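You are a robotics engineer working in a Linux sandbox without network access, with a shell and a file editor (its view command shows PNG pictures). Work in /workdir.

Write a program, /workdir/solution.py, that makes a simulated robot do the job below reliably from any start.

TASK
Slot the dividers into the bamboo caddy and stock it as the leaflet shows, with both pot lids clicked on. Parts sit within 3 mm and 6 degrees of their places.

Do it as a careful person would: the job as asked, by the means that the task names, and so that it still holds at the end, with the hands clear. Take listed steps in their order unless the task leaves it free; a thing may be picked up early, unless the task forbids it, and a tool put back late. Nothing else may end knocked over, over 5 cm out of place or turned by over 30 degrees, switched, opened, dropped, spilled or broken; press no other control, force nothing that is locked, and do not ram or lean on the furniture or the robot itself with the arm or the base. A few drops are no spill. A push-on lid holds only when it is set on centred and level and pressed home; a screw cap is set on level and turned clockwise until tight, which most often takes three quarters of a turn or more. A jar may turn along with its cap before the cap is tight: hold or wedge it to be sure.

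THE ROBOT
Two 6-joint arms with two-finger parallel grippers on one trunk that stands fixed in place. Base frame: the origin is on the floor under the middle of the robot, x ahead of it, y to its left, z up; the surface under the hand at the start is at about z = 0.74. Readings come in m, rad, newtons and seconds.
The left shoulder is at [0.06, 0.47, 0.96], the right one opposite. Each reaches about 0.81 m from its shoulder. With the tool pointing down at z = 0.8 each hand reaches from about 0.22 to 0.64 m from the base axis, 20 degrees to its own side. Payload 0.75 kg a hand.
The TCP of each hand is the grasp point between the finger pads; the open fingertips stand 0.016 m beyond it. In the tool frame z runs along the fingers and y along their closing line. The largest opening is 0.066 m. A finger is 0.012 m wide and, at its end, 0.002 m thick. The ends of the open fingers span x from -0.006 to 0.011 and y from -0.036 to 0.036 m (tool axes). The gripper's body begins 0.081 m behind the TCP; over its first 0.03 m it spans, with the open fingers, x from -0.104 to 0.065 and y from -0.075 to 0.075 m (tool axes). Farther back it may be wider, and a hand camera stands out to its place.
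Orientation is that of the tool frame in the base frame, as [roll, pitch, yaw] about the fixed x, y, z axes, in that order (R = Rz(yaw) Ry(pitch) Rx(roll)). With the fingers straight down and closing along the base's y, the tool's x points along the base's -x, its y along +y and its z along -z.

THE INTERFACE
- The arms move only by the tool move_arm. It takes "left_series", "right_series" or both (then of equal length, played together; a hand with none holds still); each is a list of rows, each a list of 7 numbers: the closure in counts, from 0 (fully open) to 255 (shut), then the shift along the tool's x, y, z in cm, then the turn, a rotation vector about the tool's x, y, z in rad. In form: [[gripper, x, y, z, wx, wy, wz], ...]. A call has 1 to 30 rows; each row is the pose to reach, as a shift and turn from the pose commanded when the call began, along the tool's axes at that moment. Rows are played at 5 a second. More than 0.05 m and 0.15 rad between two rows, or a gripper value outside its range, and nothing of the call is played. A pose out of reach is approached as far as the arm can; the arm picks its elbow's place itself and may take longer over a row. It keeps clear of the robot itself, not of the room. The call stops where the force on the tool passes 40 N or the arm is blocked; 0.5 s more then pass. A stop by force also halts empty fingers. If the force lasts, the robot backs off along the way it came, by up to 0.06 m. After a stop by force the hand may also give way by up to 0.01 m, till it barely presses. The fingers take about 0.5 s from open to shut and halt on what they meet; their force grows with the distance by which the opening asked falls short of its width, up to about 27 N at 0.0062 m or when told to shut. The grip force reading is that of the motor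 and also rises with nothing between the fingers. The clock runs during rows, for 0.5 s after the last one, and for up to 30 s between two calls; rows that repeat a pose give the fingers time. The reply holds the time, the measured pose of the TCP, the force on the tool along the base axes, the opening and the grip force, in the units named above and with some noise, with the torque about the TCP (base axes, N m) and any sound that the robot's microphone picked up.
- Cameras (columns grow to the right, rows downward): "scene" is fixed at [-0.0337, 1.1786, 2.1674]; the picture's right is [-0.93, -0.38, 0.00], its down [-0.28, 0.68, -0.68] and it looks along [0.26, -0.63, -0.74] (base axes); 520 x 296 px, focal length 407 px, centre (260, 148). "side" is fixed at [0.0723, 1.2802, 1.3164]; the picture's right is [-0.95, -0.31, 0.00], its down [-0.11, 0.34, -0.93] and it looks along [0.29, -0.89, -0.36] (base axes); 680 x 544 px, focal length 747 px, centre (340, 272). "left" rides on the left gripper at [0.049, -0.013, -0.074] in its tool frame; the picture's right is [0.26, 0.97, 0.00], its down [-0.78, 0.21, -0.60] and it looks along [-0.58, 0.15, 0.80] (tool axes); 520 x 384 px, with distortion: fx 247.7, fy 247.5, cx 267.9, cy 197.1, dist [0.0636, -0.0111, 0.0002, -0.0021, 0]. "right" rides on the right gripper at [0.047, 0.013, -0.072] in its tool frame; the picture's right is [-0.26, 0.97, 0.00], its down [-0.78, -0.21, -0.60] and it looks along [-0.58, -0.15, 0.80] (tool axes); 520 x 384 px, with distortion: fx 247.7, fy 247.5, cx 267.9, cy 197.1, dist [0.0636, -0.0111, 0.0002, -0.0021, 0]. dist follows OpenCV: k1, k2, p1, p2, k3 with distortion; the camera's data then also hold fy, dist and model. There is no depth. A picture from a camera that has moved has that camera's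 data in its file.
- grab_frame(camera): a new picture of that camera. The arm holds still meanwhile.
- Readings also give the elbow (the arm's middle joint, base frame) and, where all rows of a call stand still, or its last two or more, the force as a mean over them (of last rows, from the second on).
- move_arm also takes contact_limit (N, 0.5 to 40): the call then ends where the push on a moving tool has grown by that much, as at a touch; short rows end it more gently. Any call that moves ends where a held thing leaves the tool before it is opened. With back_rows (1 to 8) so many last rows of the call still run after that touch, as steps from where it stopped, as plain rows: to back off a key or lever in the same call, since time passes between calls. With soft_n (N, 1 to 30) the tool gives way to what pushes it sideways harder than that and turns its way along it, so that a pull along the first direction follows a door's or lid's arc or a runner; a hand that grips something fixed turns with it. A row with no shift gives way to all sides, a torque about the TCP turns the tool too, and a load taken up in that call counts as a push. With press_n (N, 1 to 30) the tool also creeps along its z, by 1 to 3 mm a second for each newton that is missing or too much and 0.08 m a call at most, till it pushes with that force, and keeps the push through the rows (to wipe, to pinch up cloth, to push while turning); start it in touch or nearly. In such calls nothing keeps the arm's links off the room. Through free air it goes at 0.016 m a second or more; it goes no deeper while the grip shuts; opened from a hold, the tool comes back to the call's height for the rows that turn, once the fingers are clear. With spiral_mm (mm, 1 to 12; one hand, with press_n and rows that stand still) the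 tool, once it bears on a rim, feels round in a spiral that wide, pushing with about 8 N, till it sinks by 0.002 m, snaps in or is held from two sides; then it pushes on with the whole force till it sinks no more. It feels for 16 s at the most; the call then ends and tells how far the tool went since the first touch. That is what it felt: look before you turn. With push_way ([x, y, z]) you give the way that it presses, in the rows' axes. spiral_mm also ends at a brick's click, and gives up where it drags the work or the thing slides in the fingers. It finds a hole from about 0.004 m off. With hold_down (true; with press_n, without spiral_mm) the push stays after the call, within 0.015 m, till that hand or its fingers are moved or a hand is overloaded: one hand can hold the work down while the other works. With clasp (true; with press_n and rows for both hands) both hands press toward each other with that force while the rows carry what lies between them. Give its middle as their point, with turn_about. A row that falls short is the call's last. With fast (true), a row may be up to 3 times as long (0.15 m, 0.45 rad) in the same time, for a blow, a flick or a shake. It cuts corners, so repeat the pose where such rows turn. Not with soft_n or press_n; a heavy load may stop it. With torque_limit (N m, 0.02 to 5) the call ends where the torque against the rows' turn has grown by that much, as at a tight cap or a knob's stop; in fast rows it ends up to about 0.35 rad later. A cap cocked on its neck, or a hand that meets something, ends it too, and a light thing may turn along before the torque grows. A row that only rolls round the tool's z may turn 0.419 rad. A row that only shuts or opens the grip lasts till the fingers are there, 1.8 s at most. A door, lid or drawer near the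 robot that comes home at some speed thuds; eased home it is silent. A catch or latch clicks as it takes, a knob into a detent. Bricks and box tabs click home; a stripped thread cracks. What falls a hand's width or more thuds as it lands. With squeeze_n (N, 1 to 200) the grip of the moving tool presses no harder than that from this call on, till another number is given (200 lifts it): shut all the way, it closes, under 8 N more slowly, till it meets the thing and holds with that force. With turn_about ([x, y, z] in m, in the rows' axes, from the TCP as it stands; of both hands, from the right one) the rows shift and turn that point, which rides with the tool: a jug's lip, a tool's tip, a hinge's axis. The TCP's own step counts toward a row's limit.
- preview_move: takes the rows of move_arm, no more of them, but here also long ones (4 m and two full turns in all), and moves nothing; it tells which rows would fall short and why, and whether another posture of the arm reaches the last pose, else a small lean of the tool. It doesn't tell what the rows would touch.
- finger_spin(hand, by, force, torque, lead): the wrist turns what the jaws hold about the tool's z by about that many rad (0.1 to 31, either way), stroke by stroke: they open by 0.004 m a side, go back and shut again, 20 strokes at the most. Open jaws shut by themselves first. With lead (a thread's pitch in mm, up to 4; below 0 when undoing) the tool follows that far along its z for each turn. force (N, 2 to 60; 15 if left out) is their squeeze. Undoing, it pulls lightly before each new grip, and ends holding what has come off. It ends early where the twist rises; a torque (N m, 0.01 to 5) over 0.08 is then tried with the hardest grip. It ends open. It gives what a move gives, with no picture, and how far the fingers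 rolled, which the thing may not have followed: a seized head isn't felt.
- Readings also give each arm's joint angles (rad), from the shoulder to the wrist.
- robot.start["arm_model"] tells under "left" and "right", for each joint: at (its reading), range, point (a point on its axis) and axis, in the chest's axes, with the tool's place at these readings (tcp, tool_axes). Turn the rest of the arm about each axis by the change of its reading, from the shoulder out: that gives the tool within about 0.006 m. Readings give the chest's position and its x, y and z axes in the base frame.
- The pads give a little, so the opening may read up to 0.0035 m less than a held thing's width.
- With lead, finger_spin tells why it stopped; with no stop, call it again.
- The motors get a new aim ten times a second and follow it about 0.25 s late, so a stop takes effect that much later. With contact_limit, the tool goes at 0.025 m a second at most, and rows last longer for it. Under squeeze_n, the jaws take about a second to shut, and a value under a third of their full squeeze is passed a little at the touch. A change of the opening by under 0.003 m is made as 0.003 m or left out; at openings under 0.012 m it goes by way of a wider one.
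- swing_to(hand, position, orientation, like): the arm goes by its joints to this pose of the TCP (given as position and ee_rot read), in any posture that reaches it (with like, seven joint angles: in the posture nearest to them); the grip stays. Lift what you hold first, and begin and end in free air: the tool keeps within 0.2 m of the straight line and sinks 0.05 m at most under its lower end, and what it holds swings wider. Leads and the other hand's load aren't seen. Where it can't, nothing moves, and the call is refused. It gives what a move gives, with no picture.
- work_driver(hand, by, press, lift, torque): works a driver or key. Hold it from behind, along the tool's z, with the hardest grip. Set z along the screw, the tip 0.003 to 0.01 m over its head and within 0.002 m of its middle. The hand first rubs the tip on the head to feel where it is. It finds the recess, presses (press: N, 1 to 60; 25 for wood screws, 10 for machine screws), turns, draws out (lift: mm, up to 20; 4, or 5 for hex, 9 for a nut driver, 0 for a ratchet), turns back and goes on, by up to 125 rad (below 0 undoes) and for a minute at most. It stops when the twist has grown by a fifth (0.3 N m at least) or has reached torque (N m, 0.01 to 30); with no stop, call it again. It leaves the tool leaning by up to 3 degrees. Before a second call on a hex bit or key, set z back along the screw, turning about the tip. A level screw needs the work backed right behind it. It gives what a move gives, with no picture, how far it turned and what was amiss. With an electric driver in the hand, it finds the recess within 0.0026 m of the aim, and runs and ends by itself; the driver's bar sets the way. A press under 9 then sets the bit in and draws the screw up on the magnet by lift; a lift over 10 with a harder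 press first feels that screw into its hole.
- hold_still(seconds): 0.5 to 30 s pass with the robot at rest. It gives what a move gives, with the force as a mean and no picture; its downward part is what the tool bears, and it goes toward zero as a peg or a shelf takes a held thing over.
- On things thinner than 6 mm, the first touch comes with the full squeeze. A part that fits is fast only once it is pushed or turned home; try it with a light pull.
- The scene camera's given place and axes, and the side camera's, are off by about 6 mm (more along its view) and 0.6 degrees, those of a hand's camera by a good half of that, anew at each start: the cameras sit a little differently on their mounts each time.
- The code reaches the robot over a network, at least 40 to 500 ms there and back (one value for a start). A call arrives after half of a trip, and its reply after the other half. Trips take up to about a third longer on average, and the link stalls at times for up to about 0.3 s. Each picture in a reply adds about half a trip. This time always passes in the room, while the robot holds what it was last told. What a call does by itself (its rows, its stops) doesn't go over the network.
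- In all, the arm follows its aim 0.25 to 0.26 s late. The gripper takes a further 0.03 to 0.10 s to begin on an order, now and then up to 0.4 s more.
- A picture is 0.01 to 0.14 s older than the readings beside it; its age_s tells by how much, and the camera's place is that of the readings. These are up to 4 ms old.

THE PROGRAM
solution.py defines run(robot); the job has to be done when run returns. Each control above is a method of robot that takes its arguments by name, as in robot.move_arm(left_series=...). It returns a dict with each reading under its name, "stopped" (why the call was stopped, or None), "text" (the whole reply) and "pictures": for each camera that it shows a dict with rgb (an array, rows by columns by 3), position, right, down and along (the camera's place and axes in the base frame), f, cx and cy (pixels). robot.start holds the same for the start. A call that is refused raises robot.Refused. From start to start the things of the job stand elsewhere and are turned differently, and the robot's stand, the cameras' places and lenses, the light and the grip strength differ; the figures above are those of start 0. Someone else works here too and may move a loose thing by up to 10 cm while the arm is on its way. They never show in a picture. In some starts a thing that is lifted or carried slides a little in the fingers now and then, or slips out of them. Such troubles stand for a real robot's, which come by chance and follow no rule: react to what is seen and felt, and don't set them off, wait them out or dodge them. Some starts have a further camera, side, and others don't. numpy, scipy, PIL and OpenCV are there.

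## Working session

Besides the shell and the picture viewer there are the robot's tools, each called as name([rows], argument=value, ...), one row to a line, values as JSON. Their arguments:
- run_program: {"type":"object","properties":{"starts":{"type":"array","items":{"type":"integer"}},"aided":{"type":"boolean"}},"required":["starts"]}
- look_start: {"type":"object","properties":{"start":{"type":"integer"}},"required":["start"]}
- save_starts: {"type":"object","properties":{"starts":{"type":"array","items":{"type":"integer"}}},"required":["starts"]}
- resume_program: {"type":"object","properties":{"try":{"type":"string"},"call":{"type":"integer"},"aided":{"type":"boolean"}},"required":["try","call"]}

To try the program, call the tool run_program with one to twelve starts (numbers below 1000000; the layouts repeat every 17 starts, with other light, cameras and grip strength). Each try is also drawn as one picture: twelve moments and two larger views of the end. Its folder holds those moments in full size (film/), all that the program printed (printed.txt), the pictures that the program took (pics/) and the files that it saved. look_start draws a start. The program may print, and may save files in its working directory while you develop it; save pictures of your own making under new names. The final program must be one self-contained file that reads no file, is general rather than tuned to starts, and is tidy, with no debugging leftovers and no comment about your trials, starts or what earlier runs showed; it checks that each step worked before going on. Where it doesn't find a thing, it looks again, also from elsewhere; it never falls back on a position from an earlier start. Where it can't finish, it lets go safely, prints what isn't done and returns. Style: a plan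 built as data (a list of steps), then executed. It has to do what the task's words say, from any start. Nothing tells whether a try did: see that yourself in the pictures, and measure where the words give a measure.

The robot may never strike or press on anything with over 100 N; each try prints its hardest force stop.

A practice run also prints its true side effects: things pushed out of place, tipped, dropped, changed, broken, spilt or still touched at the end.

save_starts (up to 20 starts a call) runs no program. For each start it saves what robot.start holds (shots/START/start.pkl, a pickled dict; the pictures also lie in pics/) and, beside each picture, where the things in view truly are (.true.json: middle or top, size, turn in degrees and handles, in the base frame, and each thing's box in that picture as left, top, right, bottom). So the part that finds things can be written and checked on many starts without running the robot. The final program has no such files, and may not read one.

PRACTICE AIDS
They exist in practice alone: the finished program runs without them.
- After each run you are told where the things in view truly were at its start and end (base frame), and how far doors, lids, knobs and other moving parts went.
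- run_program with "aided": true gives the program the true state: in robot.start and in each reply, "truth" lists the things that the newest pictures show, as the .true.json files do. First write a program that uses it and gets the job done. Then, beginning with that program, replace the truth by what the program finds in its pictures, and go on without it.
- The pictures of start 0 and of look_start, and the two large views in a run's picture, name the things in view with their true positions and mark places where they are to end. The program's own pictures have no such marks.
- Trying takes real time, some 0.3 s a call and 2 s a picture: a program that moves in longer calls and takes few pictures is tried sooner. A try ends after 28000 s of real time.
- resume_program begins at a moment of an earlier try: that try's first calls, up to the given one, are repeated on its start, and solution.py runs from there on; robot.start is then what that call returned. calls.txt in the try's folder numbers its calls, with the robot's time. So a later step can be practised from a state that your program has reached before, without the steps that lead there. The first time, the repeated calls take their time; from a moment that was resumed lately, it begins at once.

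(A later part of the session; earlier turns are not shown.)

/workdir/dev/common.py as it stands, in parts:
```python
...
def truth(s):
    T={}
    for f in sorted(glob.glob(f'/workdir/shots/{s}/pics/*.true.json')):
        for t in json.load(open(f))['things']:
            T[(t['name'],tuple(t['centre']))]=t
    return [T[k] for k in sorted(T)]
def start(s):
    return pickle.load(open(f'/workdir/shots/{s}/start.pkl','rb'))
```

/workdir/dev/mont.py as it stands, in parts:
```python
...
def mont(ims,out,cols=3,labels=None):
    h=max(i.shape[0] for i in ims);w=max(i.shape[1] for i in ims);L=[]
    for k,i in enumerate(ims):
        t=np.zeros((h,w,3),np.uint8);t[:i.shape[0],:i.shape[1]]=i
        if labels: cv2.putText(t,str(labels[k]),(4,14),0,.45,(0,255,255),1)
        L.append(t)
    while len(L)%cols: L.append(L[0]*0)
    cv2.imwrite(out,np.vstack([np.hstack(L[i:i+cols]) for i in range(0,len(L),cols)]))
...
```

```bash
cd /workdir; ls; ls dev runs; cat dev/exbase.py; cat dev/common.py; cat dev/vis0.py
```

```text
dev
pics
runs
shots
solution.py
start0
dev:
c1.pkl
c1.py
c2.py
c3.py
c4.py
c5.py
common.py
d1.py
exbase.py
f1.py
f2.py
kin.py
mont.py
vis0.py
zoom.py

runs:
002_start0
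003_start0
004_start2
005_start0
006_start0
006_start1
import numpy as np, pickle, time, cv2
from scipy.spatial.transform import Rotation as Rot
np.set_printoptions(precision=4,suppress=True,linewidth=160)
def rv(v): return Rot.from_rotvec(v).as_matrix()
def T_(R,p):
    T=np.eye(4);T[:3,:3]=R;T[:3,3]=p;return T
inv=np.linalg.inv
def pose_of(r,h): return T_(Rot.from_euler('xyz',r[h+'_ee_rot']).as_matrix(),r[h+'_position'])
def cam_of(p): return T_(Rot.from_matrix(np.array([p['right'],p['down'],p['along']]).T).as_matrix(),p['position'])
def fk(q,h):
    sg=1 if h=='left' else -1
    T=T_(rv([0,0,-sg*q[0]]),[.06,.47*sg,.96])@T_(rv([0,q[1],0]),[0,0,0])@T_(rv([0,q[2]-np.pi/2,0]),[.05955,0,.3])
    T=T@T_(rv([-sg*q[3],0,0]),[.3,0,0])@T_(rv([0,q[4],0]),[0,0,0])@T_(rv([-sg*q[5],0,0]),[.1997,0,0])
    return T@T_(np.array([[0,0,1],[0,1,0],[-1,0,0.]]),[0,0,0])
LO=np.array([-3.054,-1.815,.22,-3.054,-1.83,-3.054]);HI=np.array([3.054,1.2217,3.1,3.054,2.199,3.054])
def ik(T,h):
    sg=1 if h=='left' else -1
    w=T[:3,3]-.1997*T[:3,2]-[.06,.47*sg,.96]
    az=np.arctan2(w[1],w[0]); r=np.hypot(w[0],w[1]); d=np.hypot(r,w[2])
    L1=np.hypot(.05955,.3);L2=.3;b=np.arctan2(.05955,.3)
    c=(d*d-L1*L1-L2*L2)/(2*L1*L2)
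    if abs(c)>1: return None
    e=np.arccos(c); q1=np.arctan2(r,w[2])-np.arctan2(L2*np.sin(e),L1+L2*np.cos(e))-b; q2=e+b
    R=(rv([0,0,az])@rv([0,q1+q2-np.pi/2,0])).T@T[:3,:3]@np.array([[0,0,1],[0,1,0],[-1,0,0.]]).T
    a,q4,c=Rot.from_matrix(R).as_euler('XYX')
    q=np.array([-sg*az,q1,q2,-sg*a,q4,-sg*c])
    return q if np.all(q>LO)&np.all(q<HI) else None
def tool(p,az,tilt,spin=0):
    return T_(rv([0,0,az])@rv([0,-tilt,0])@np.diag([-1.,1,-1])@rv([0,0,spin]),p)
class R_:
    def __init__(s,robot):
        s.r=robot;s.log=[];s.last=robot.start;s.cmd={h:pose_of(robot.start,h) for h in('left','right')};s.g={'left':0,'right':0}
        s.log.append(('start',{},robot.start,dict(s.cmd)))
        s.X={h:inv(pose_of(robot.start,h))@cam_of(robot.start['pictures'][h]) for h in s.cmd if h in robot.start.get('pictures',{})}
    def call(s,n,**k):
        r=getattr(s.r,n)(**k)
        if 'time' in r: s.last=r
        s.log.append((n,k,r,dict(s.cmd)));return r
    def swing(s,h,T):
        q=ik(T,h)
        if q is None: print('unreachable',h,T[:3,3]);return None
        old=s.cmd[h];s.cmd[h]=T
        try: return s.call('swing_to',hand=h,position=T[:3,3].tolist(),orientation=Rot.from_matrix(T[:3,:3]).as_euler('xyz').tolist(),like=[q[0],q[1],0,q[2],q[3],q[4],q[5]])
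        except s.r.Refused as e: print('refused',e);s.cmd[h]=old
    def move(s,h,T,g=None,step=.03,hold=0,**k):
        if g is not None: s.g[h]=g
        D=inv(s.cmd[h])@T;w=Rot.from_matrix(D[:3,:3]).as_rotvec();n=int(max(1,np.ceil(np.linalg.norm(D[:3,3])/step),np.ceil(np.linalg.norm(w)/.12)))
        rows=[[s.g[h],*(D[:3,3]*100*i/n),*(w*i/n)] for i in range(1,n+1)];rows+=[rows[-1]]*hold
        s.cmd[h]=T
        return s.call('move_arm',**{h+'_series':[[float(x) for x in r] for r in rows]},**k)
    def pic(s,c): return s.call('grab_frame',camera=c)['pictures'][c]
    def look(s,h,target,dist,az,tilt,spin=0,px=(0,-.25)):
        T=tool([0,0,0],az,tilt,spin);C=T@s.X[h];d=C[:3,:3]@np.array([px[0],px[1],1]);d/=np.linalg.norm(d)
        T[:3,3]=np.array(target)-dist*d-C[:3,3]
        if T[2,3]<.81: print('low',T[:3,3]);return
        if s.swing(h,T) is None: return
        s.call('hold_still',seconds=.5);return s.pic(h)
    def save(s): pickle.dump(s.log,open('log.pkl','wb'))
import json,glob,pickle
import numpy as np
def truth(s):
    T={}
    for f in sorted(glob.glob(f'/workdir/shots/{s}/pics/*.true.json')):
        for t in json.load(open(f))['things']:
            T[(t['name'],tuple(t['centre']))]=t
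    return [T[k] for k in sorted(T)]
def start(s):
    return pickle.load(open(f'/workdir/shots/{s}/start.pkl','rb'))
import numpy as np, cv2, pickle
from scipy.spatial import ConvexHull
from scipy.ndimage import map_coordinates, gaussian_filter1d
exec(open('/workdir/dev/exbase.py').read().split('class R_')[0])
def proj(p,P):
    x=P[...,0]/P[...,2];y=P[...,1]/P[...,2];k1,k2,p1,p2,k3=p.get('dist',np.zeros(5));r=x*x+y*y;g=1+r*(k1+r*(k2+r*k3))
    return np.stack([p['f']*(x*g+2*p1*x*y+p2*(r+2*x*x))+p['cx']-.5,p.get('fy',p['f'])*(y*g+p1*(r+2*y*y)+2*p2*x*y)+p['cy']-.5],-1)
def ap(T,P): return P@T[:3,:3].T+T[:3,3]
def ex(d): return T_(rv(d[3:]),d[:3])
def lg(T): return np.r_[T[:3,3],Rot.from_matrix(T[:3,:3]).as_rotvec()]
def box_outline(sz,eye,step=.003):
    h=np.array(sz)/2;P=[];D=[];N=[]
    for a in range(3):
        b,c=(a+1)%3,(a+2)%3
        for sb in(-1,1):
            for sc in(-1,1):
                fb=sb*eye[b]>h[b];fc=sc*eye[c]>h[c]
                if fb==fc: continue
                for t in np.arange(-h[a]+step,h[a]-step/2,step):
                    p=np.zeros(3);p[a]=t;p[b]=sb*h[b];p[c]=sc*h[c];n=np.zeros(3);n[b]=sb;n[c]=sc
                    P.append(p);D.append(np.eye(3)[a]);N.append(n)
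    return np.array(P),np.array(D),np.array(N)
def chroma(p):
    im=p['rgb'].astype(np.float32);s=im.sum(2)+1
    m=(np.abs(im[...,0]-im[...,2])/s<.06)&(s>200)
    w=np.median(im[m],0);im=im/w
    return im[...,0]-im[...,2],im
def fit_box(p,T,sz,fmask,Ls=(30,20,10,5,3,3)):
    ch,im=chroma(p);H,W=ch.shape
    for L in Ls:
        P,D,N=box_outline(sz,inv(T)[:3,3]);Pc=ap(T,P);u=proj(p,Pc)
        t=proj(p,ap(T,P+1e-4*D))-u;t/=np.linalg.norm(t,axis=1)[:,None];n=np.c_[-t[:,1],t[:,0]]
        n*=np.sign(((proj(p,ap(T,P+1e-4*N))-u)*n).sum(1))[:,None]
        s=np.arange(-L-3,L+3.01,.5);G=u[:,None]+s[None,:,None]*n[:,None]
        f=lambda a:np.mean([map_coordinates(a,[G[...,1]+k*t[:,1:2],G[...,0]+k*t[:,0:1]],order=1,mode='nearest') for k in(-1,0,1)],0)
        pr=f(ch);d=-gaussian_filter1d(pr,1.5,axis=1,order=1);out=np.roll(pr,-6,1)
        bad=f(fmask.astype(np.float32))>0
        sc=d*(np.abs(out)<.12)*(~bad);sc[:,:6]=0;sc[:,-6:]=0;k=sc.argmax(1).clip(1,len(s)-2);i=np.arange(len(k))
        a,b,c=d[i,k-1],d[i,k],d[i,k+1];off=s[k]+.5*np.clip((a-c)/(2*(a-2*b+c)-1e-9),-1,1)
        ok=(sc[i,k]>.015)&(u[:,0]>3)&(u[:,0]<W-4)&(u[:,1]>3)&(u[:,1]<H-4)&(Pc[:,2]>.03)&(np.abs(Pc[:,:2]/Pc[:,2:]).max(1)<1.3)
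        J=np.stack([((proj(p,ap(ex(1e-5*e)@T,P))-u)*n).sum(1)/1e-5 for e in np.eye(6)],1)[ok];r=off[ok];x=np.zeros(6)
        for it in range(10):
            w=1/(1+((r-J@x)/(L/8))**2);A=J.T@(J*w[:,None])+np.diag([1e4]*3+[1e2]*3);x=np.linalg.solve(A,J.T@(w*r))
        T=ex(x)@T
    res=r-J@x
    fit_box.last=(P[ok],(u+off[:,None]*n)[ok],n[ok])
    return T,res,(u+off[:,None]*n)[ok],np.sqrt(np.diag(inv(A)))*.3
def views(log):
    out=[];last=None
    for n,k,r,c in log:
        if 'time' in r: last=r
        if n=='grab_frame': out.append((k['camera'],r['pictures'][k['camera']],last,c))
    return out
```

```bash
cd /workdir; cat dev/c2.py; cat dev/c4.py; cat dev/f2.py; cat dev/mont.py; cat dev/zoom.py
```

```text
from vis0 import *
from scipy.optimize import least_squares
LO[:]=-9;HI[:]=9
res=pickle.load(open('c1.pkl','rb'))
def frames(q,h):
    sg=1 if h=='left' else -1
    A=[T_(rv([0,0,-sg*q[0]]),[.06,.47*sg,.96]),T_(rv([0,q[1],0]),[0,0,0]),T_(rv([0,q[2]-np.pi/2,0]),[.05955,0,.3]),T_(rv([-sg*q[3],0,0]),[.2,0,0]),T_(rv([0,q[4],0]),[.1,0,0]),T_(rv([-sg*q[5],0,0]),[.069744,0,0])]
    ax=[[0,0,-sg],[0,1,0],[0,1,0],[-sg,0,0],[0,1,0],[-sg,0,0]];T=np.eye(4);F=[]
    for a in A: T=T@a;F.append(T)
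    return F,[f[:3,:3]@a for f,a in zip(F,ax)]
def grav(q,h):
    F,ax=frames(q,h);T=fk(q,h)
    ms=[(.8,ap(F[1],np.array([.02,0,.226]))),(.79,ap(F[2],np.array([.106,0,0]))),(.32,ap(F[3],np.array([.051,0,0]))),(.41,ap(F[4],np.array([.047,0,.01]))),(.6,ap(T,np.array([-.022,0,-.09])))]
    return np.array([sum(ax[j]@np.cross(p-F[j][:3,3],[0,0,-9.81*m]) for m,p in ms[max(0,j-1):]) for j in range(6)])
def jac(q,h):
    F,ax=frames(q,h);p=fk(q,h)[:3,3]
    return np.array([np.r_[np.cross(a,p-f[:3,3]),a] for f,a in zip(F,ax)]).T
def nik(T,h,q):
    for i in range(4):
        A=fk(q,h);q=q+np.linalg.solve(jac(q,h),np.r_[T[:3,3]-A[:3,3],Rot.from_matrix(T[:3,:3]@A[:3,:3].T).as_rotvec()])
    return q
if __name__=='__main__':
  for h in('right','left'):
    D=[r for r in res if r[0]==h and r[7]>50 and r[8]<.3]
    D=[(ik(pose_of(r[5],h),h),inv(pose_of(r[5],h))@r[2],r[3],r[5],ik(r[6],h)) for r in D];D=[d for d in D if d[0][2]>.55]
    X=D[0][1];print('X spread',np.std([lg(inv(X)@d[1]) for d in D],0))
    # true joints given mount correction
    def dq(x): return np.array([nik(d[2]@inv(X@ex(x)),h,d[0])-d[0] for d in D])
    G=np.array([grav(d[0],h) for d in D])
    def f(x):
        e=dq(x[:6])-x[6:12]-G*x[12:18];return np.r_[(e/np.array([.003,.003,.003,.02,.003,.003])).ravel(),x[:3]/.003,x[3:6]/.005,x[12:]/.05]
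    s=least_squares(f,np.zeros(18),loss='soft_l1');print(h,'mount',s.x[:6],'off',np.degrees(s.x[6:12]),'comp',s.x[12:])
    e=np.degrees(dq(s.x[:6]))
    for i,(a,g,d) in enumerate(zip(e,G,D)): print(a.round(2),g[1:].round(2),np.degrees(d[4]-d[0]).round(1),np.sign(d[0]-D[i-1][0]))
from c2 import *
SZ=np.array([.217,.116,.044]);W0=T_(rv([0,0,np.pi/2]),[.327,-.036,.762])
D=[r for r in res if r[7]>50 and r[8]<.3]
H=['right','left']
pre=[]
XX={h:Rot.from_matrix([(inv(pose_of(d[5],h))@d[2])[:3,:3] for d in D if d[0]==h]).mean().as_matrix() for h in H}
XP={h:np.mean([(inv(pose_of(d[5],h))@d[2])[:3,3] for d in D if d[0]==h],0) for h in H}
for d in D:
    h=d[0];X=T_(XX[h],XP[h]);q=nik(d[2]@inv(X),h,d[1]);pre.append((h,q,grav(q,h),X,d[9],d[10],ik(d[6],h)))
def cam(p,k,e=0):
    h,q,g,X=p[:4]
    return fk(q+k[:6]+k[6:12]*g+k[18:24]*np.tanh(g/.03)+e,h)@X@ex(k[12:18])
def edge(p,C,g):
    P,m,n=p[4];P=P.copy();top=P[:,2]>.02;bot=P[:,2]<-.02
    P[:,0]*=1+g[0]/.217;P[:,1]*=1+g[1]/.116;P[bot,2]+=g[2];P[:,2]+=g[7]
    W=W0@ex(np.array([g[3],g[4],0,0,0,g[5]]))
    return ((proj(p[5],ap(inv(C)@W,P))-m)*n).sum(1)+g[6]*1000
def fit(sk,se):
    # gauss-newton with per-view joint slack
    nk=24;x=np.zeros(8+2*nk+6*len(pre));sig=np.r_[.0005,.002,.003,.0006,.0006,.005,.001,.0005,sk,sk,np.tile(se,len(pre))]
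    for it in range(8):
        A=np.diag(1/sig**2);b=-x/sig**2;al=[]
        for i,p in enumerate(pre):
            o=8+nk*H.index(p[0]);idx=np.r_[0:8,o:o+nk,8+2*nk+6*i:8+2*nk+6*i+6]
            f=lambda y:edge(p,cam(p,y[8:8+nk],y[8+nk:]),y[:8]);y=x[idx];r=f(y)
            J=np.stack([(f(y+1e-6*e)-r)/1e-6 for e in np.eye(len(y))],1);w=1/(1+(r/(.3 if it>2 else 30))**2)/.6**2
            A[np.ix_(idx,idx)]+=J.T@(J*w[:,None]);b[idx]-=J.T@(w*r);al.append(r)
        x+=np.linalg.solve(A,b)
    print('med',np.median(np.abs(np.concatenate(al))),'geo',x[:8]*1000)
    for j,h in enumerate(H):
        k=x[8+nk*j:8+nk*j+nk];print(h,'off',np.degrees(k[:6]).round(2),'comp',np.degrees(k[6:12]).round(2),'mount',(k[12:15]*1000).round(1),np.degrees(k[15:18]).round(2),'play',np.degrees(k[18:]).round(2))
    e=np.degrees(x[8+2*nk:].reshape(-1,6));print('slack rms',e.std(0));return e,al
if __name__=='__main__':
    t=1e-7
    for name,c,pl,se in(('offsets',t,t,t),('+comp',.01,t,t),('+play',.01,.01,t),('+slack',.01,.01,.003)):
        print(name);e,al=fit(np.r_[[.05]*6,[c]*6,[.003]*3,[.006]*3,[pl]*6],[se]*6)
    for p,a in zip(pre,e): print(p[0],a.round(2),p[2].round(2),np.degrees(p[6]-p[1]).round(1))
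from vis0 import *
from common import start
from scipy.optimize import least_squares
from mont import mont
V=views(pickle.load(open('../runs/004_start2/log.pkl','rb')))
S=[(v[0],v[1],v[2][v[0]+'_gripper_width'],inv(pose_of(v[2],v[0]))@cam_of(v[1]),v[0]) for v in V[31:37]+V[-6:]]
for s in (0,1,3,5,6,7,9,11,13,14):
    d=start(s)
    for h in('left','right'): S.append((h,d['pictures'][h],.066,inv(pose_of(d,h))@cam_of(d['pictures'][h]),h+str(s)))
keys=sorted({s[4] for s in S})
X0={k:[s[3] for s in S if s[4]==k][0] for k in keys}
def contour(p):
    g=cv2.GaussianBlur(p['rgb'].max(2),(3,3),.7).astype(np.float32);H,W=g.shape
    m=(g<.62*np.median(g[:100])).astype(np.uint8);n,l=cv2.connectedComponents(cv2.morphologyEx(m,cv2.MORPH_OPEN,np.ones((2,2))));m=np.isin(l,[k for k in set(l[-1])|set(l[250:,0])|set(l[250:,-1]) if k and (l==k).sum()>5000])
    c=np.concatenate([c[:,0] for c in cv2.findContours(m.astype(np.uint8),cv2.RETR_EXTERNAL,cv2.CHAIN_APPROX_NONE)[0]]).astype(float)
    c=c[(c[:,0]>4)&(c[:,0]<W-5)&(c[:,1]<H-5)][::4]
    gs=cv2.GaussianBlur(g,(0,0),1.);gx,gy=cv2.Sobel(gs,5,1,0),cv2.Sobel(gs,5,0,1);i=c.astype(int);n=np.c_[gx[i[:,1],i[:,0]],gy[i[:,1],i[:,0]]];n/=np.linalg.norm(n,axis=1)[:,None]+1e-9
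    s=np.arange(-4,4.1,.25);G=c[:,None]+s[None,:,None]*n[:,None];d=np.maximum(np.gradient(map_coordinates(g,[G[...,1],G[...,0]],order=1),axis=1),0)**2
    c=c+((d*s).sum(1)/(d.sum(1)+1e-9))[:,None]*n
    K=np.array([[p['f'],0,p['cx']-.5],[0,p['fy'],p['cy']-.5],[0,0,1]]);return c,cv2.undistortPoints(c[:,None],K,p['dist'])[:,0]
C=[contour(s[1]) for s in S]
def parts(x):
    x=x*1e-3;xa,xb,za,ya,x2,y2,x3,y3,x4,y4,xk,k0,k1,z0,z1,xk2,xk3,k2=x[:18]
    wedge=np.array([[xa,0,za],[xb,0,za],[xa,ya,za],[xb,ya,za],[x2,y2,-.04],[x3,y3,-.04],[x4,y4,-.04],[x3,y4,-.04]])
    kn=np.array([[xk,k0,z0],[xk,k1,z0],[xk2,k0,z1],[xk2,k2,z1],[xk3,k0,-.06],[xk3,k2,-.06],[.01,k0,z0],[.01,k2,z1],[.01,k0,-.06],[.01,k2,-.06]])
    return wedge,kn
def polys(x,s):
    k=keys.index(s[4]);X=X0[s[4]]@ex(x[18+6*k:24+6*k]*1e-3);out=[]
    for sg in(-1,1):
        for P in parts(x):
            Q=ap(inv(X),(P+[0,s[2]/2,0])*[1,sg,1]);u=Q[:,:2]/np.maximum(Q[:,2:],.002);out.append(u[ConvexHull(u).vertices])
    return out
def sd(poly,u):
    e=np.roll(poly,-1,0)-poly;n=np.c_[e[:,1],-e[:,0]]/np.linalg.norm(e,axis=1)[:,None];return ((u[:,None]-poly)*n).sum(2).max(1)
def one(x,i):
    D=np.array([sd(p,C[i][1]) for p in polys(x,S[i])])*248;k=D.argmin(0);w=np.where(k%2,.2,1)*np.where(C[i][0][:,1]<260,1,.3)
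    d=np.array([D[0],D[2]]);k=np.abs(d).argmin(0);r=d[k,np.arange(len(k))]
    return r[SEL[i]] if SEL else r
SEL=[]
x=np.r_[9,-3,16,.5,28,0,-28,0,28,22,30,2,18,-38,-46,34,33,28,np.zeros(6*len(keys))];x0=x.copy()
sig=np.r_[[5]*18,np.tile([2,2,5,6,6,6],len(keys))].astype(float)
for h,m in(('right',[.5,1.2,-7.1,2.5,0,-1.7]),('left',[3,1.5,4.3,3,6,3.5])):
    k=keys.index(h);x0[18+6*k:24+6*k]=m;sig[18+6*k:24+6*k]=[.7,.7,1,2,2,2]
x=x0.copy()
x[:10]=[7.9,-1.4,16.3,1.5,26.3,4.1,-21.9,5.7,24,16.7]
sel=[]
for i,s in enumerate(S):
    X=X0[s[4]]@ex(x[18+6*keys.index(s[4]):24+6*keys.index(s[4])]*1e-3);tips=proj(s[1],ap(inv(X),np.array([[.003,s[2]/2,.016],[.003,-s[2]/2,.016]])))
    dist=np.linalg.norm(C[i][0][:,None]-tips,axis=2).min(1);sel.append((dist<(120 if s[2]>.06 else 85 if s[2]>.03 else 50))&(np.abs(one(x,i))<18))
SEL+=sel
for it in range(30):
    A=np.diag(1/sig**2);b=-(x-x0)/sig**2;al=[];sc=max(.3,8*.8**it)
    for i,s in enumerate(S):
        k=keys.index(s[4]);idx=np.r_[:18,18+6*k:24+6*k];r=one(x,i);J=np.stack([(one(x+1e-3*np.eye(len(x))[j],i)-r)/1e-3 for j in idx],1);w=1/(1+(r/sc)**2)**2/max(1,sc)**2
        A[np.ix_(idx,idx)]+=J.T@(J*w[:,None]);b[idx]-=J.T@(w*r);al.append(r)
    x+=np.linalg.solve(A,b)
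print(x[:18].round(2),np.median(np.abs(np.concatenate(al))));M=x[18:].reshape(-1,6);print(M.mean(0),M.std(0));print(M[keys.index('right')],M[keys.index('left')])
x[10:18]=[27,2,26,-38,-47,33,34,26]
ims=[]
for i in (0,2,4,7,9,11):
    p=S[i][1];im=(255*(p['rgb'][...,::-1]/255)**.6).astype(np.uint8).copy()
    for pl in polys(x,S[i]):
        pl=np.concatenate([np.linspace(a,b,200) for a,b in zip(pl,np.roll(pl,-1,0))]);pl=pl[np.abs(pl).max(1)<1.2]
        for u in proj(p,np.c_[pl,np.ones(len(pl))]): cv2.circle(im,(int(round(u[0])),int(round(u[1]))),0,(0,0,255))
    ims.append(im)
mont(ims,'../pics/a.png',3)
import sys,cv2,numpy as np,glob,os
def mont(ims,out,cols=3,labels=None):
    h=max(i.shape[0] for i in ims);w=max(i.shape[1] for i in ims);L=[]
    for k,i in enumerate(ims):
        t=np.zeros((h,w,3),np.uint8);t[:i.shape[0],:i.shape[1]]=i
        if labels: cv2.putText(t,str(labels[k]),(4,14),0,.45,(0,255,255),1)
        L.append(t)
    while len(L)%cols: L.append(L[0]*0)
    cv2.imwrite(out,np.vstack([np.hstack(L[i:i+cols]) for i in range(0,len(L),cols)]))
if __name__=='__main__':
    fs=sys.argv[3:]
    mont([cv2.imread(f) for f in fs],sys.argv[1],int(sys.argv[2]),[os.path.basename(f) for f in fs])
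import cv2,numpy as np
from mont import mont
def z(f,x0,y0,x1,y1,k,gamma=1.0,flip=False):
    im=cv2.imread(f)[y0:y1,x0:x1]
    im=(255*(im/255.)**gamma).astype(np.uint8)
    if flip: im=im[::-1,::-1]
    return cv2.resize(im,None,fx=k,fy=k,interpolation=cv2.INTER_CUBIC)
```

View /workdir/start0/pics/000_side.png

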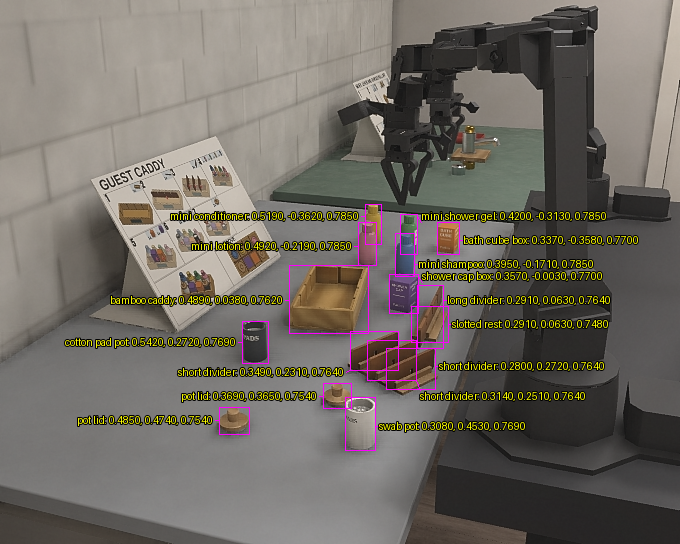

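```bash
cd /workdir; ls runs/003_start0 runs/003_start0/pics runs/003_start0/film; cat shots/0/pics/000_scene.true.json | head -c 2500; echo; cd dev; python -c "
from common import *
for s in range(17):
    print(s, 'side' in start(s)['pictures'], [ (t['name'][:9]+t['name'][-2:], round(t['centre'][0],2), round(t['centre'][1],2)) for t in truth(s) if 'caddy' in t['name'] or 'rest' in t['name'] or 'leaf' in t['name']])
print([t['name'] for t in truth(0)])
"
```

```text
runs/003_start0:
calls.txt
film
film.png
log.pkl
pics
printed.txt
solution.py

runs/003_start0/film:
00_0s.png
01_6s.png
02_11s.png
03_17s.png
04_22s.png
05_29s.png
06_36s.png
07_42s.png
08_47s.png
09_54s.png
10_61s.png
11_61s.png

runs/003_start0/pics:
000_left.json
000_left.png
000_right.json
000_right.png
000_scene.json
000_scene.png
000_side.json
000_side.png
006_left.json
006_left.png
009_left.json
009_left.png
013_left.json
013_left.png
016_left.json
016_left.png
021_left.json
021_left.png
025_left.json
025_left.png
028_left.json
028_left.png
032_left.json
032_left.png
035_left.json
035_left.png
039_left.json
039_left.png
042_left.json
042_left.png
046_left.json
046_left.png
051_left.json
051_left.png
056_right.json
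056_right.png
058_right.json
058_right.png
061_right.json
061_right.png
{"time_s": 0.0, "things": [{"name": "bamboo caddy", "centre": [0.489, 0.038, 0.762], "size": [0.217, 0.116, 0.044], "yaw": 99.0, "tilt": 0, "foot_top_z": [0.74, 0.784], "box": [232, 134, 267, 178]}, {"name": "long divider", "centre": [0.291, 0.063, 0.764], "size": [0.205, 0.005, 0.036], "yaw": -89.0, "tilt": 0, "foot_top_z": [0.746, 0.782], "box": [281, 161, 294, 190]}, {"name": "short divider", "centre": [0.28, 0.272, 0.764], "size": [0.103, 0.005, 0.036], "yaw": -121.0, "tilt": 0, "foot_top_z": [0.746, 0.782], "box": [265, 199, 285, 217]}, {"name": "short divider", "centre": [0.314, 0.251, 0.764], "size": [0.103, 0.005, 0.036], "yaw": -121.0, "tilt": 0, "foot_top_z": [0.746, 0.782], "box": [259, 193, 279, 210]}, {"name": "short divider", "centre": [0.349, 0.231, 0.764], "size": [0.103, 0.005, 0.036], "yaw": -121.0, "tilt": 0, "foot_top_z": [0.746, 0.782], "box": [253, 187, 273, 204]}, {"name": "mini shampoo", "centre": [0.395, -0.171, 0.785], "size": [0.038, 0.038, 0.09], "yaw": 46.0, "tilt": 0, "foot_top_z": [0.74, 0.83]}, {"name": "mini conditioner", "centre": [0.519, -0.362, 0.785], "size": [0.038, 0.038, 0.09], "yaw": 123.0, "tilt": 0, "foot_top_z": [0.74, 0.83], "box": [271, 89, 279, 103]}, {"name": "mini shower gel", "centre": [0.42, -0.313, 0.785], "size": [0.038, 0.038, 0.09], "yaw": -63.0, "tilt": 0, "foot_top_z": [0.74, 0.83]}, {"name": "mini lotion", "centre": [0.492, -0.219, 0.785], "size": [0.038, 0.038, 0.09], "yaw": 17.0, "tilt": 0, "foot_top_z": [0.74, 0.83]}, {"name": "swab pot", "centre": [0.308, 0.453, 0.769], "size": [0.04, 0.04, 0.058], "yaw": 145.0, "tilt": 0, "foot_top_z": [0.74, 0.798], "box": [247, 233, 257, 250]}, {"name": "cotton pad pot", "centre": [0.542, 0.272, 0.769],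 "size": [0.04, 0.04, 0.058], "yaw": -177.0, "tilt": 0, "foot_top_z": [0.74, 0.798], "box": [213, 181, 223, 196]}, {"name": "shower cap box", "centre": [0.357, -0.003, 0.77], "size": [0.04, 0.04, 0.06], "yaw": -101.0, "tilt": 0, "foot_top_z": [0.74, 0.8], "box": [275, 147, 287, 164]}, {"name": "bath cube box", "centre": [0.337, -0.358, 0.77], "size": [0.04, 0.04, 0.06], "yaw": 175.0, "tilt": 0, "foot_top_z": [0.74, 0.8], "box": [303, 101, 314, 116]}, {"name": "pot lid", "centre": [0.485, 0.474, 0.754], "size": [0.041, 0.041, 0.028], "yaw": -179.0, "tilt": 0, "foot_top_z": [0.74, 0.768], "box": [204, 229, 214, 238]}, {"name": "pot lid", "centre": [0.369, 0.365, 0.754], "size": [0.041, 0.041, 0.028], "yaw": 98.0, "tilt": 0, "foot_top_z": [0.74, 0.768], "box": [24
0 True [('bamboo cady', 0.49, 0.04), ('slotted rst', 0.29, 0.06)]
1 True [('bamboo cady', 0.46, 0.06), ('slotted rst', 0.3, -0.05)]
2 True [('bamboo cady', 0.33, -0.04), ('slotted rst', 0.28, 0.16)]
3 True [('bamboo cady', 0.53, -0.02), ('slotted rst', 0.31, 0.02)]
4 True [('bamboo cady', 0.52, 0.01), ('slotted rst', 0.37, -0.01), ('slotted rst', 0.4, 0.23)]
5 True [('bamboo cady', 0.41, 0.08), ('slotted rst', 0.22, 0.01)]
6 True [('bamboo cady', 0.38, -0.05), ('slotted rst', 0.23, 0.04)]
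7 True [('bamboo cady', 0.47, -0.01), ('slotted rst', 0.34, 0.18)]
8 True [('bamboo cady', 0.47, 0.16), ('slotted rst', 0.23, 0.03)]
9 True [('bamboo cady', 0.41, 0.15), ('slotted rst', 0.23, 0.13)]
10 True [('bamboo cady', 0.38, -0.02), ('slotted rst', 0.28, 0.2)]
11 True [('bamboo cady', 0.44, 0.06), ('slotted rst', 0.3, 0.06)]
12 True [('bamboo cady', 0.47, -0.01), ('slotted rst', 0.34, -0.0)]
13 True [('bamboo cady', 0.47, -0.08), ('slotted rst', 0.41, 0.2)]
14 True [('bamboo cady', 0.4, 0.03), ('slotted rst', 0.27, 0.13)]
15 True [('bamboo cady', 0.52, -0.09), ('slotted rst', 0.29, 0.27)]
16 True [('bamboo cady', 0.52, 0.11), ('slotted rst', 0.33, 0.3)]
['bamboo caddy', 'bath cube box', 'cotton pad pot', 'long divider', 'mini conditioner', 'mini lotion', 'mini shampoo', 'mini shower gel', 'pot lid', 'pot lid', 'short divider', 'short divider', 'short divider', 'shower cap box', 'slotted rest', 'swab pot']
```

```bash
cd /workdir; python dev/mont.py pics/a.png 3 runs/003_start0/pics/0{06,09,13,16,21,25,28,32,35}_left.png; python dev/mont.py pics/b.png 3 runs/003_start0/pics/0{39,42,46,51}_left.png runs/003_start0/pics/0{56,58}_right.png
```

```text
(no output)
```

View /workdir/pics/a.png

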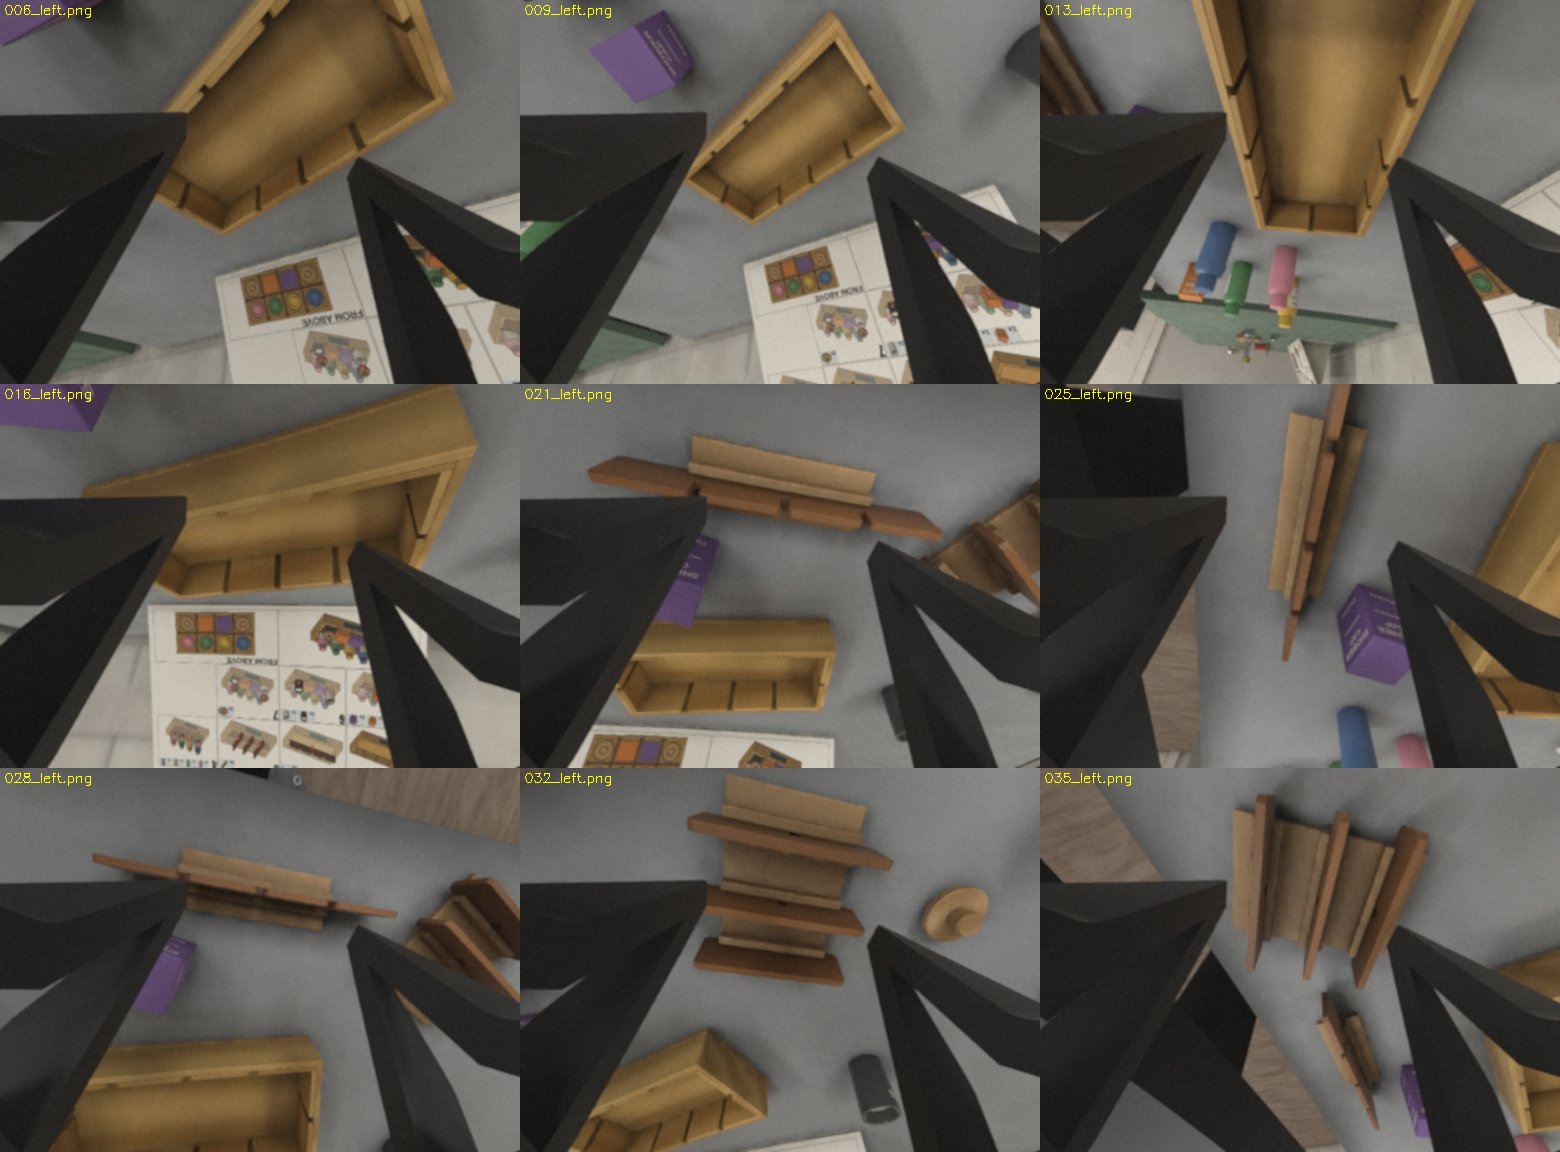

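View /workdir/pics/b.png

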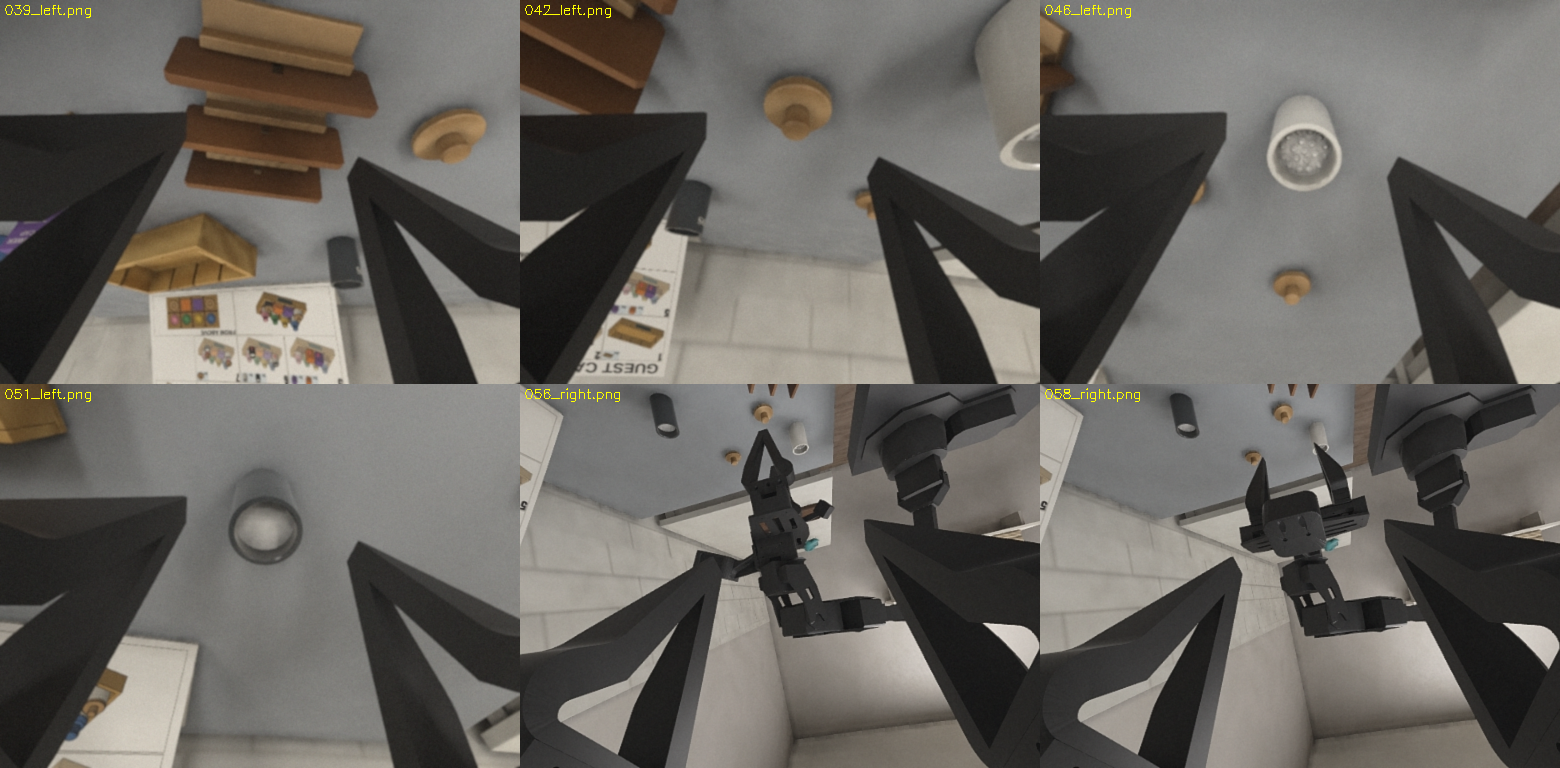

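View /workdir/runs/003_start0/film.png

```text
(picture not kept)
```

```bash
cd /workdir/dev; python -c "
from common import *
from mont import mont
import cv2
ims=[]
P=[]
for s in range(17):
    d=start(s);ims.append(cv2.resize(d['pictures']['side']['rgb'][100:,:520,::-1],(260,222),interpolation=cv2.INTER_AREA))
    P+=[t['centre'] for t in truth(s)]
P=np.array(P);print(P.min(0),P.max(0))
mont(ims,'../pics/a.png',6,list(range(17)))
"
```

```text
[ 0.206 -0.505  0.748] [0.72  0.564 0.785]
```

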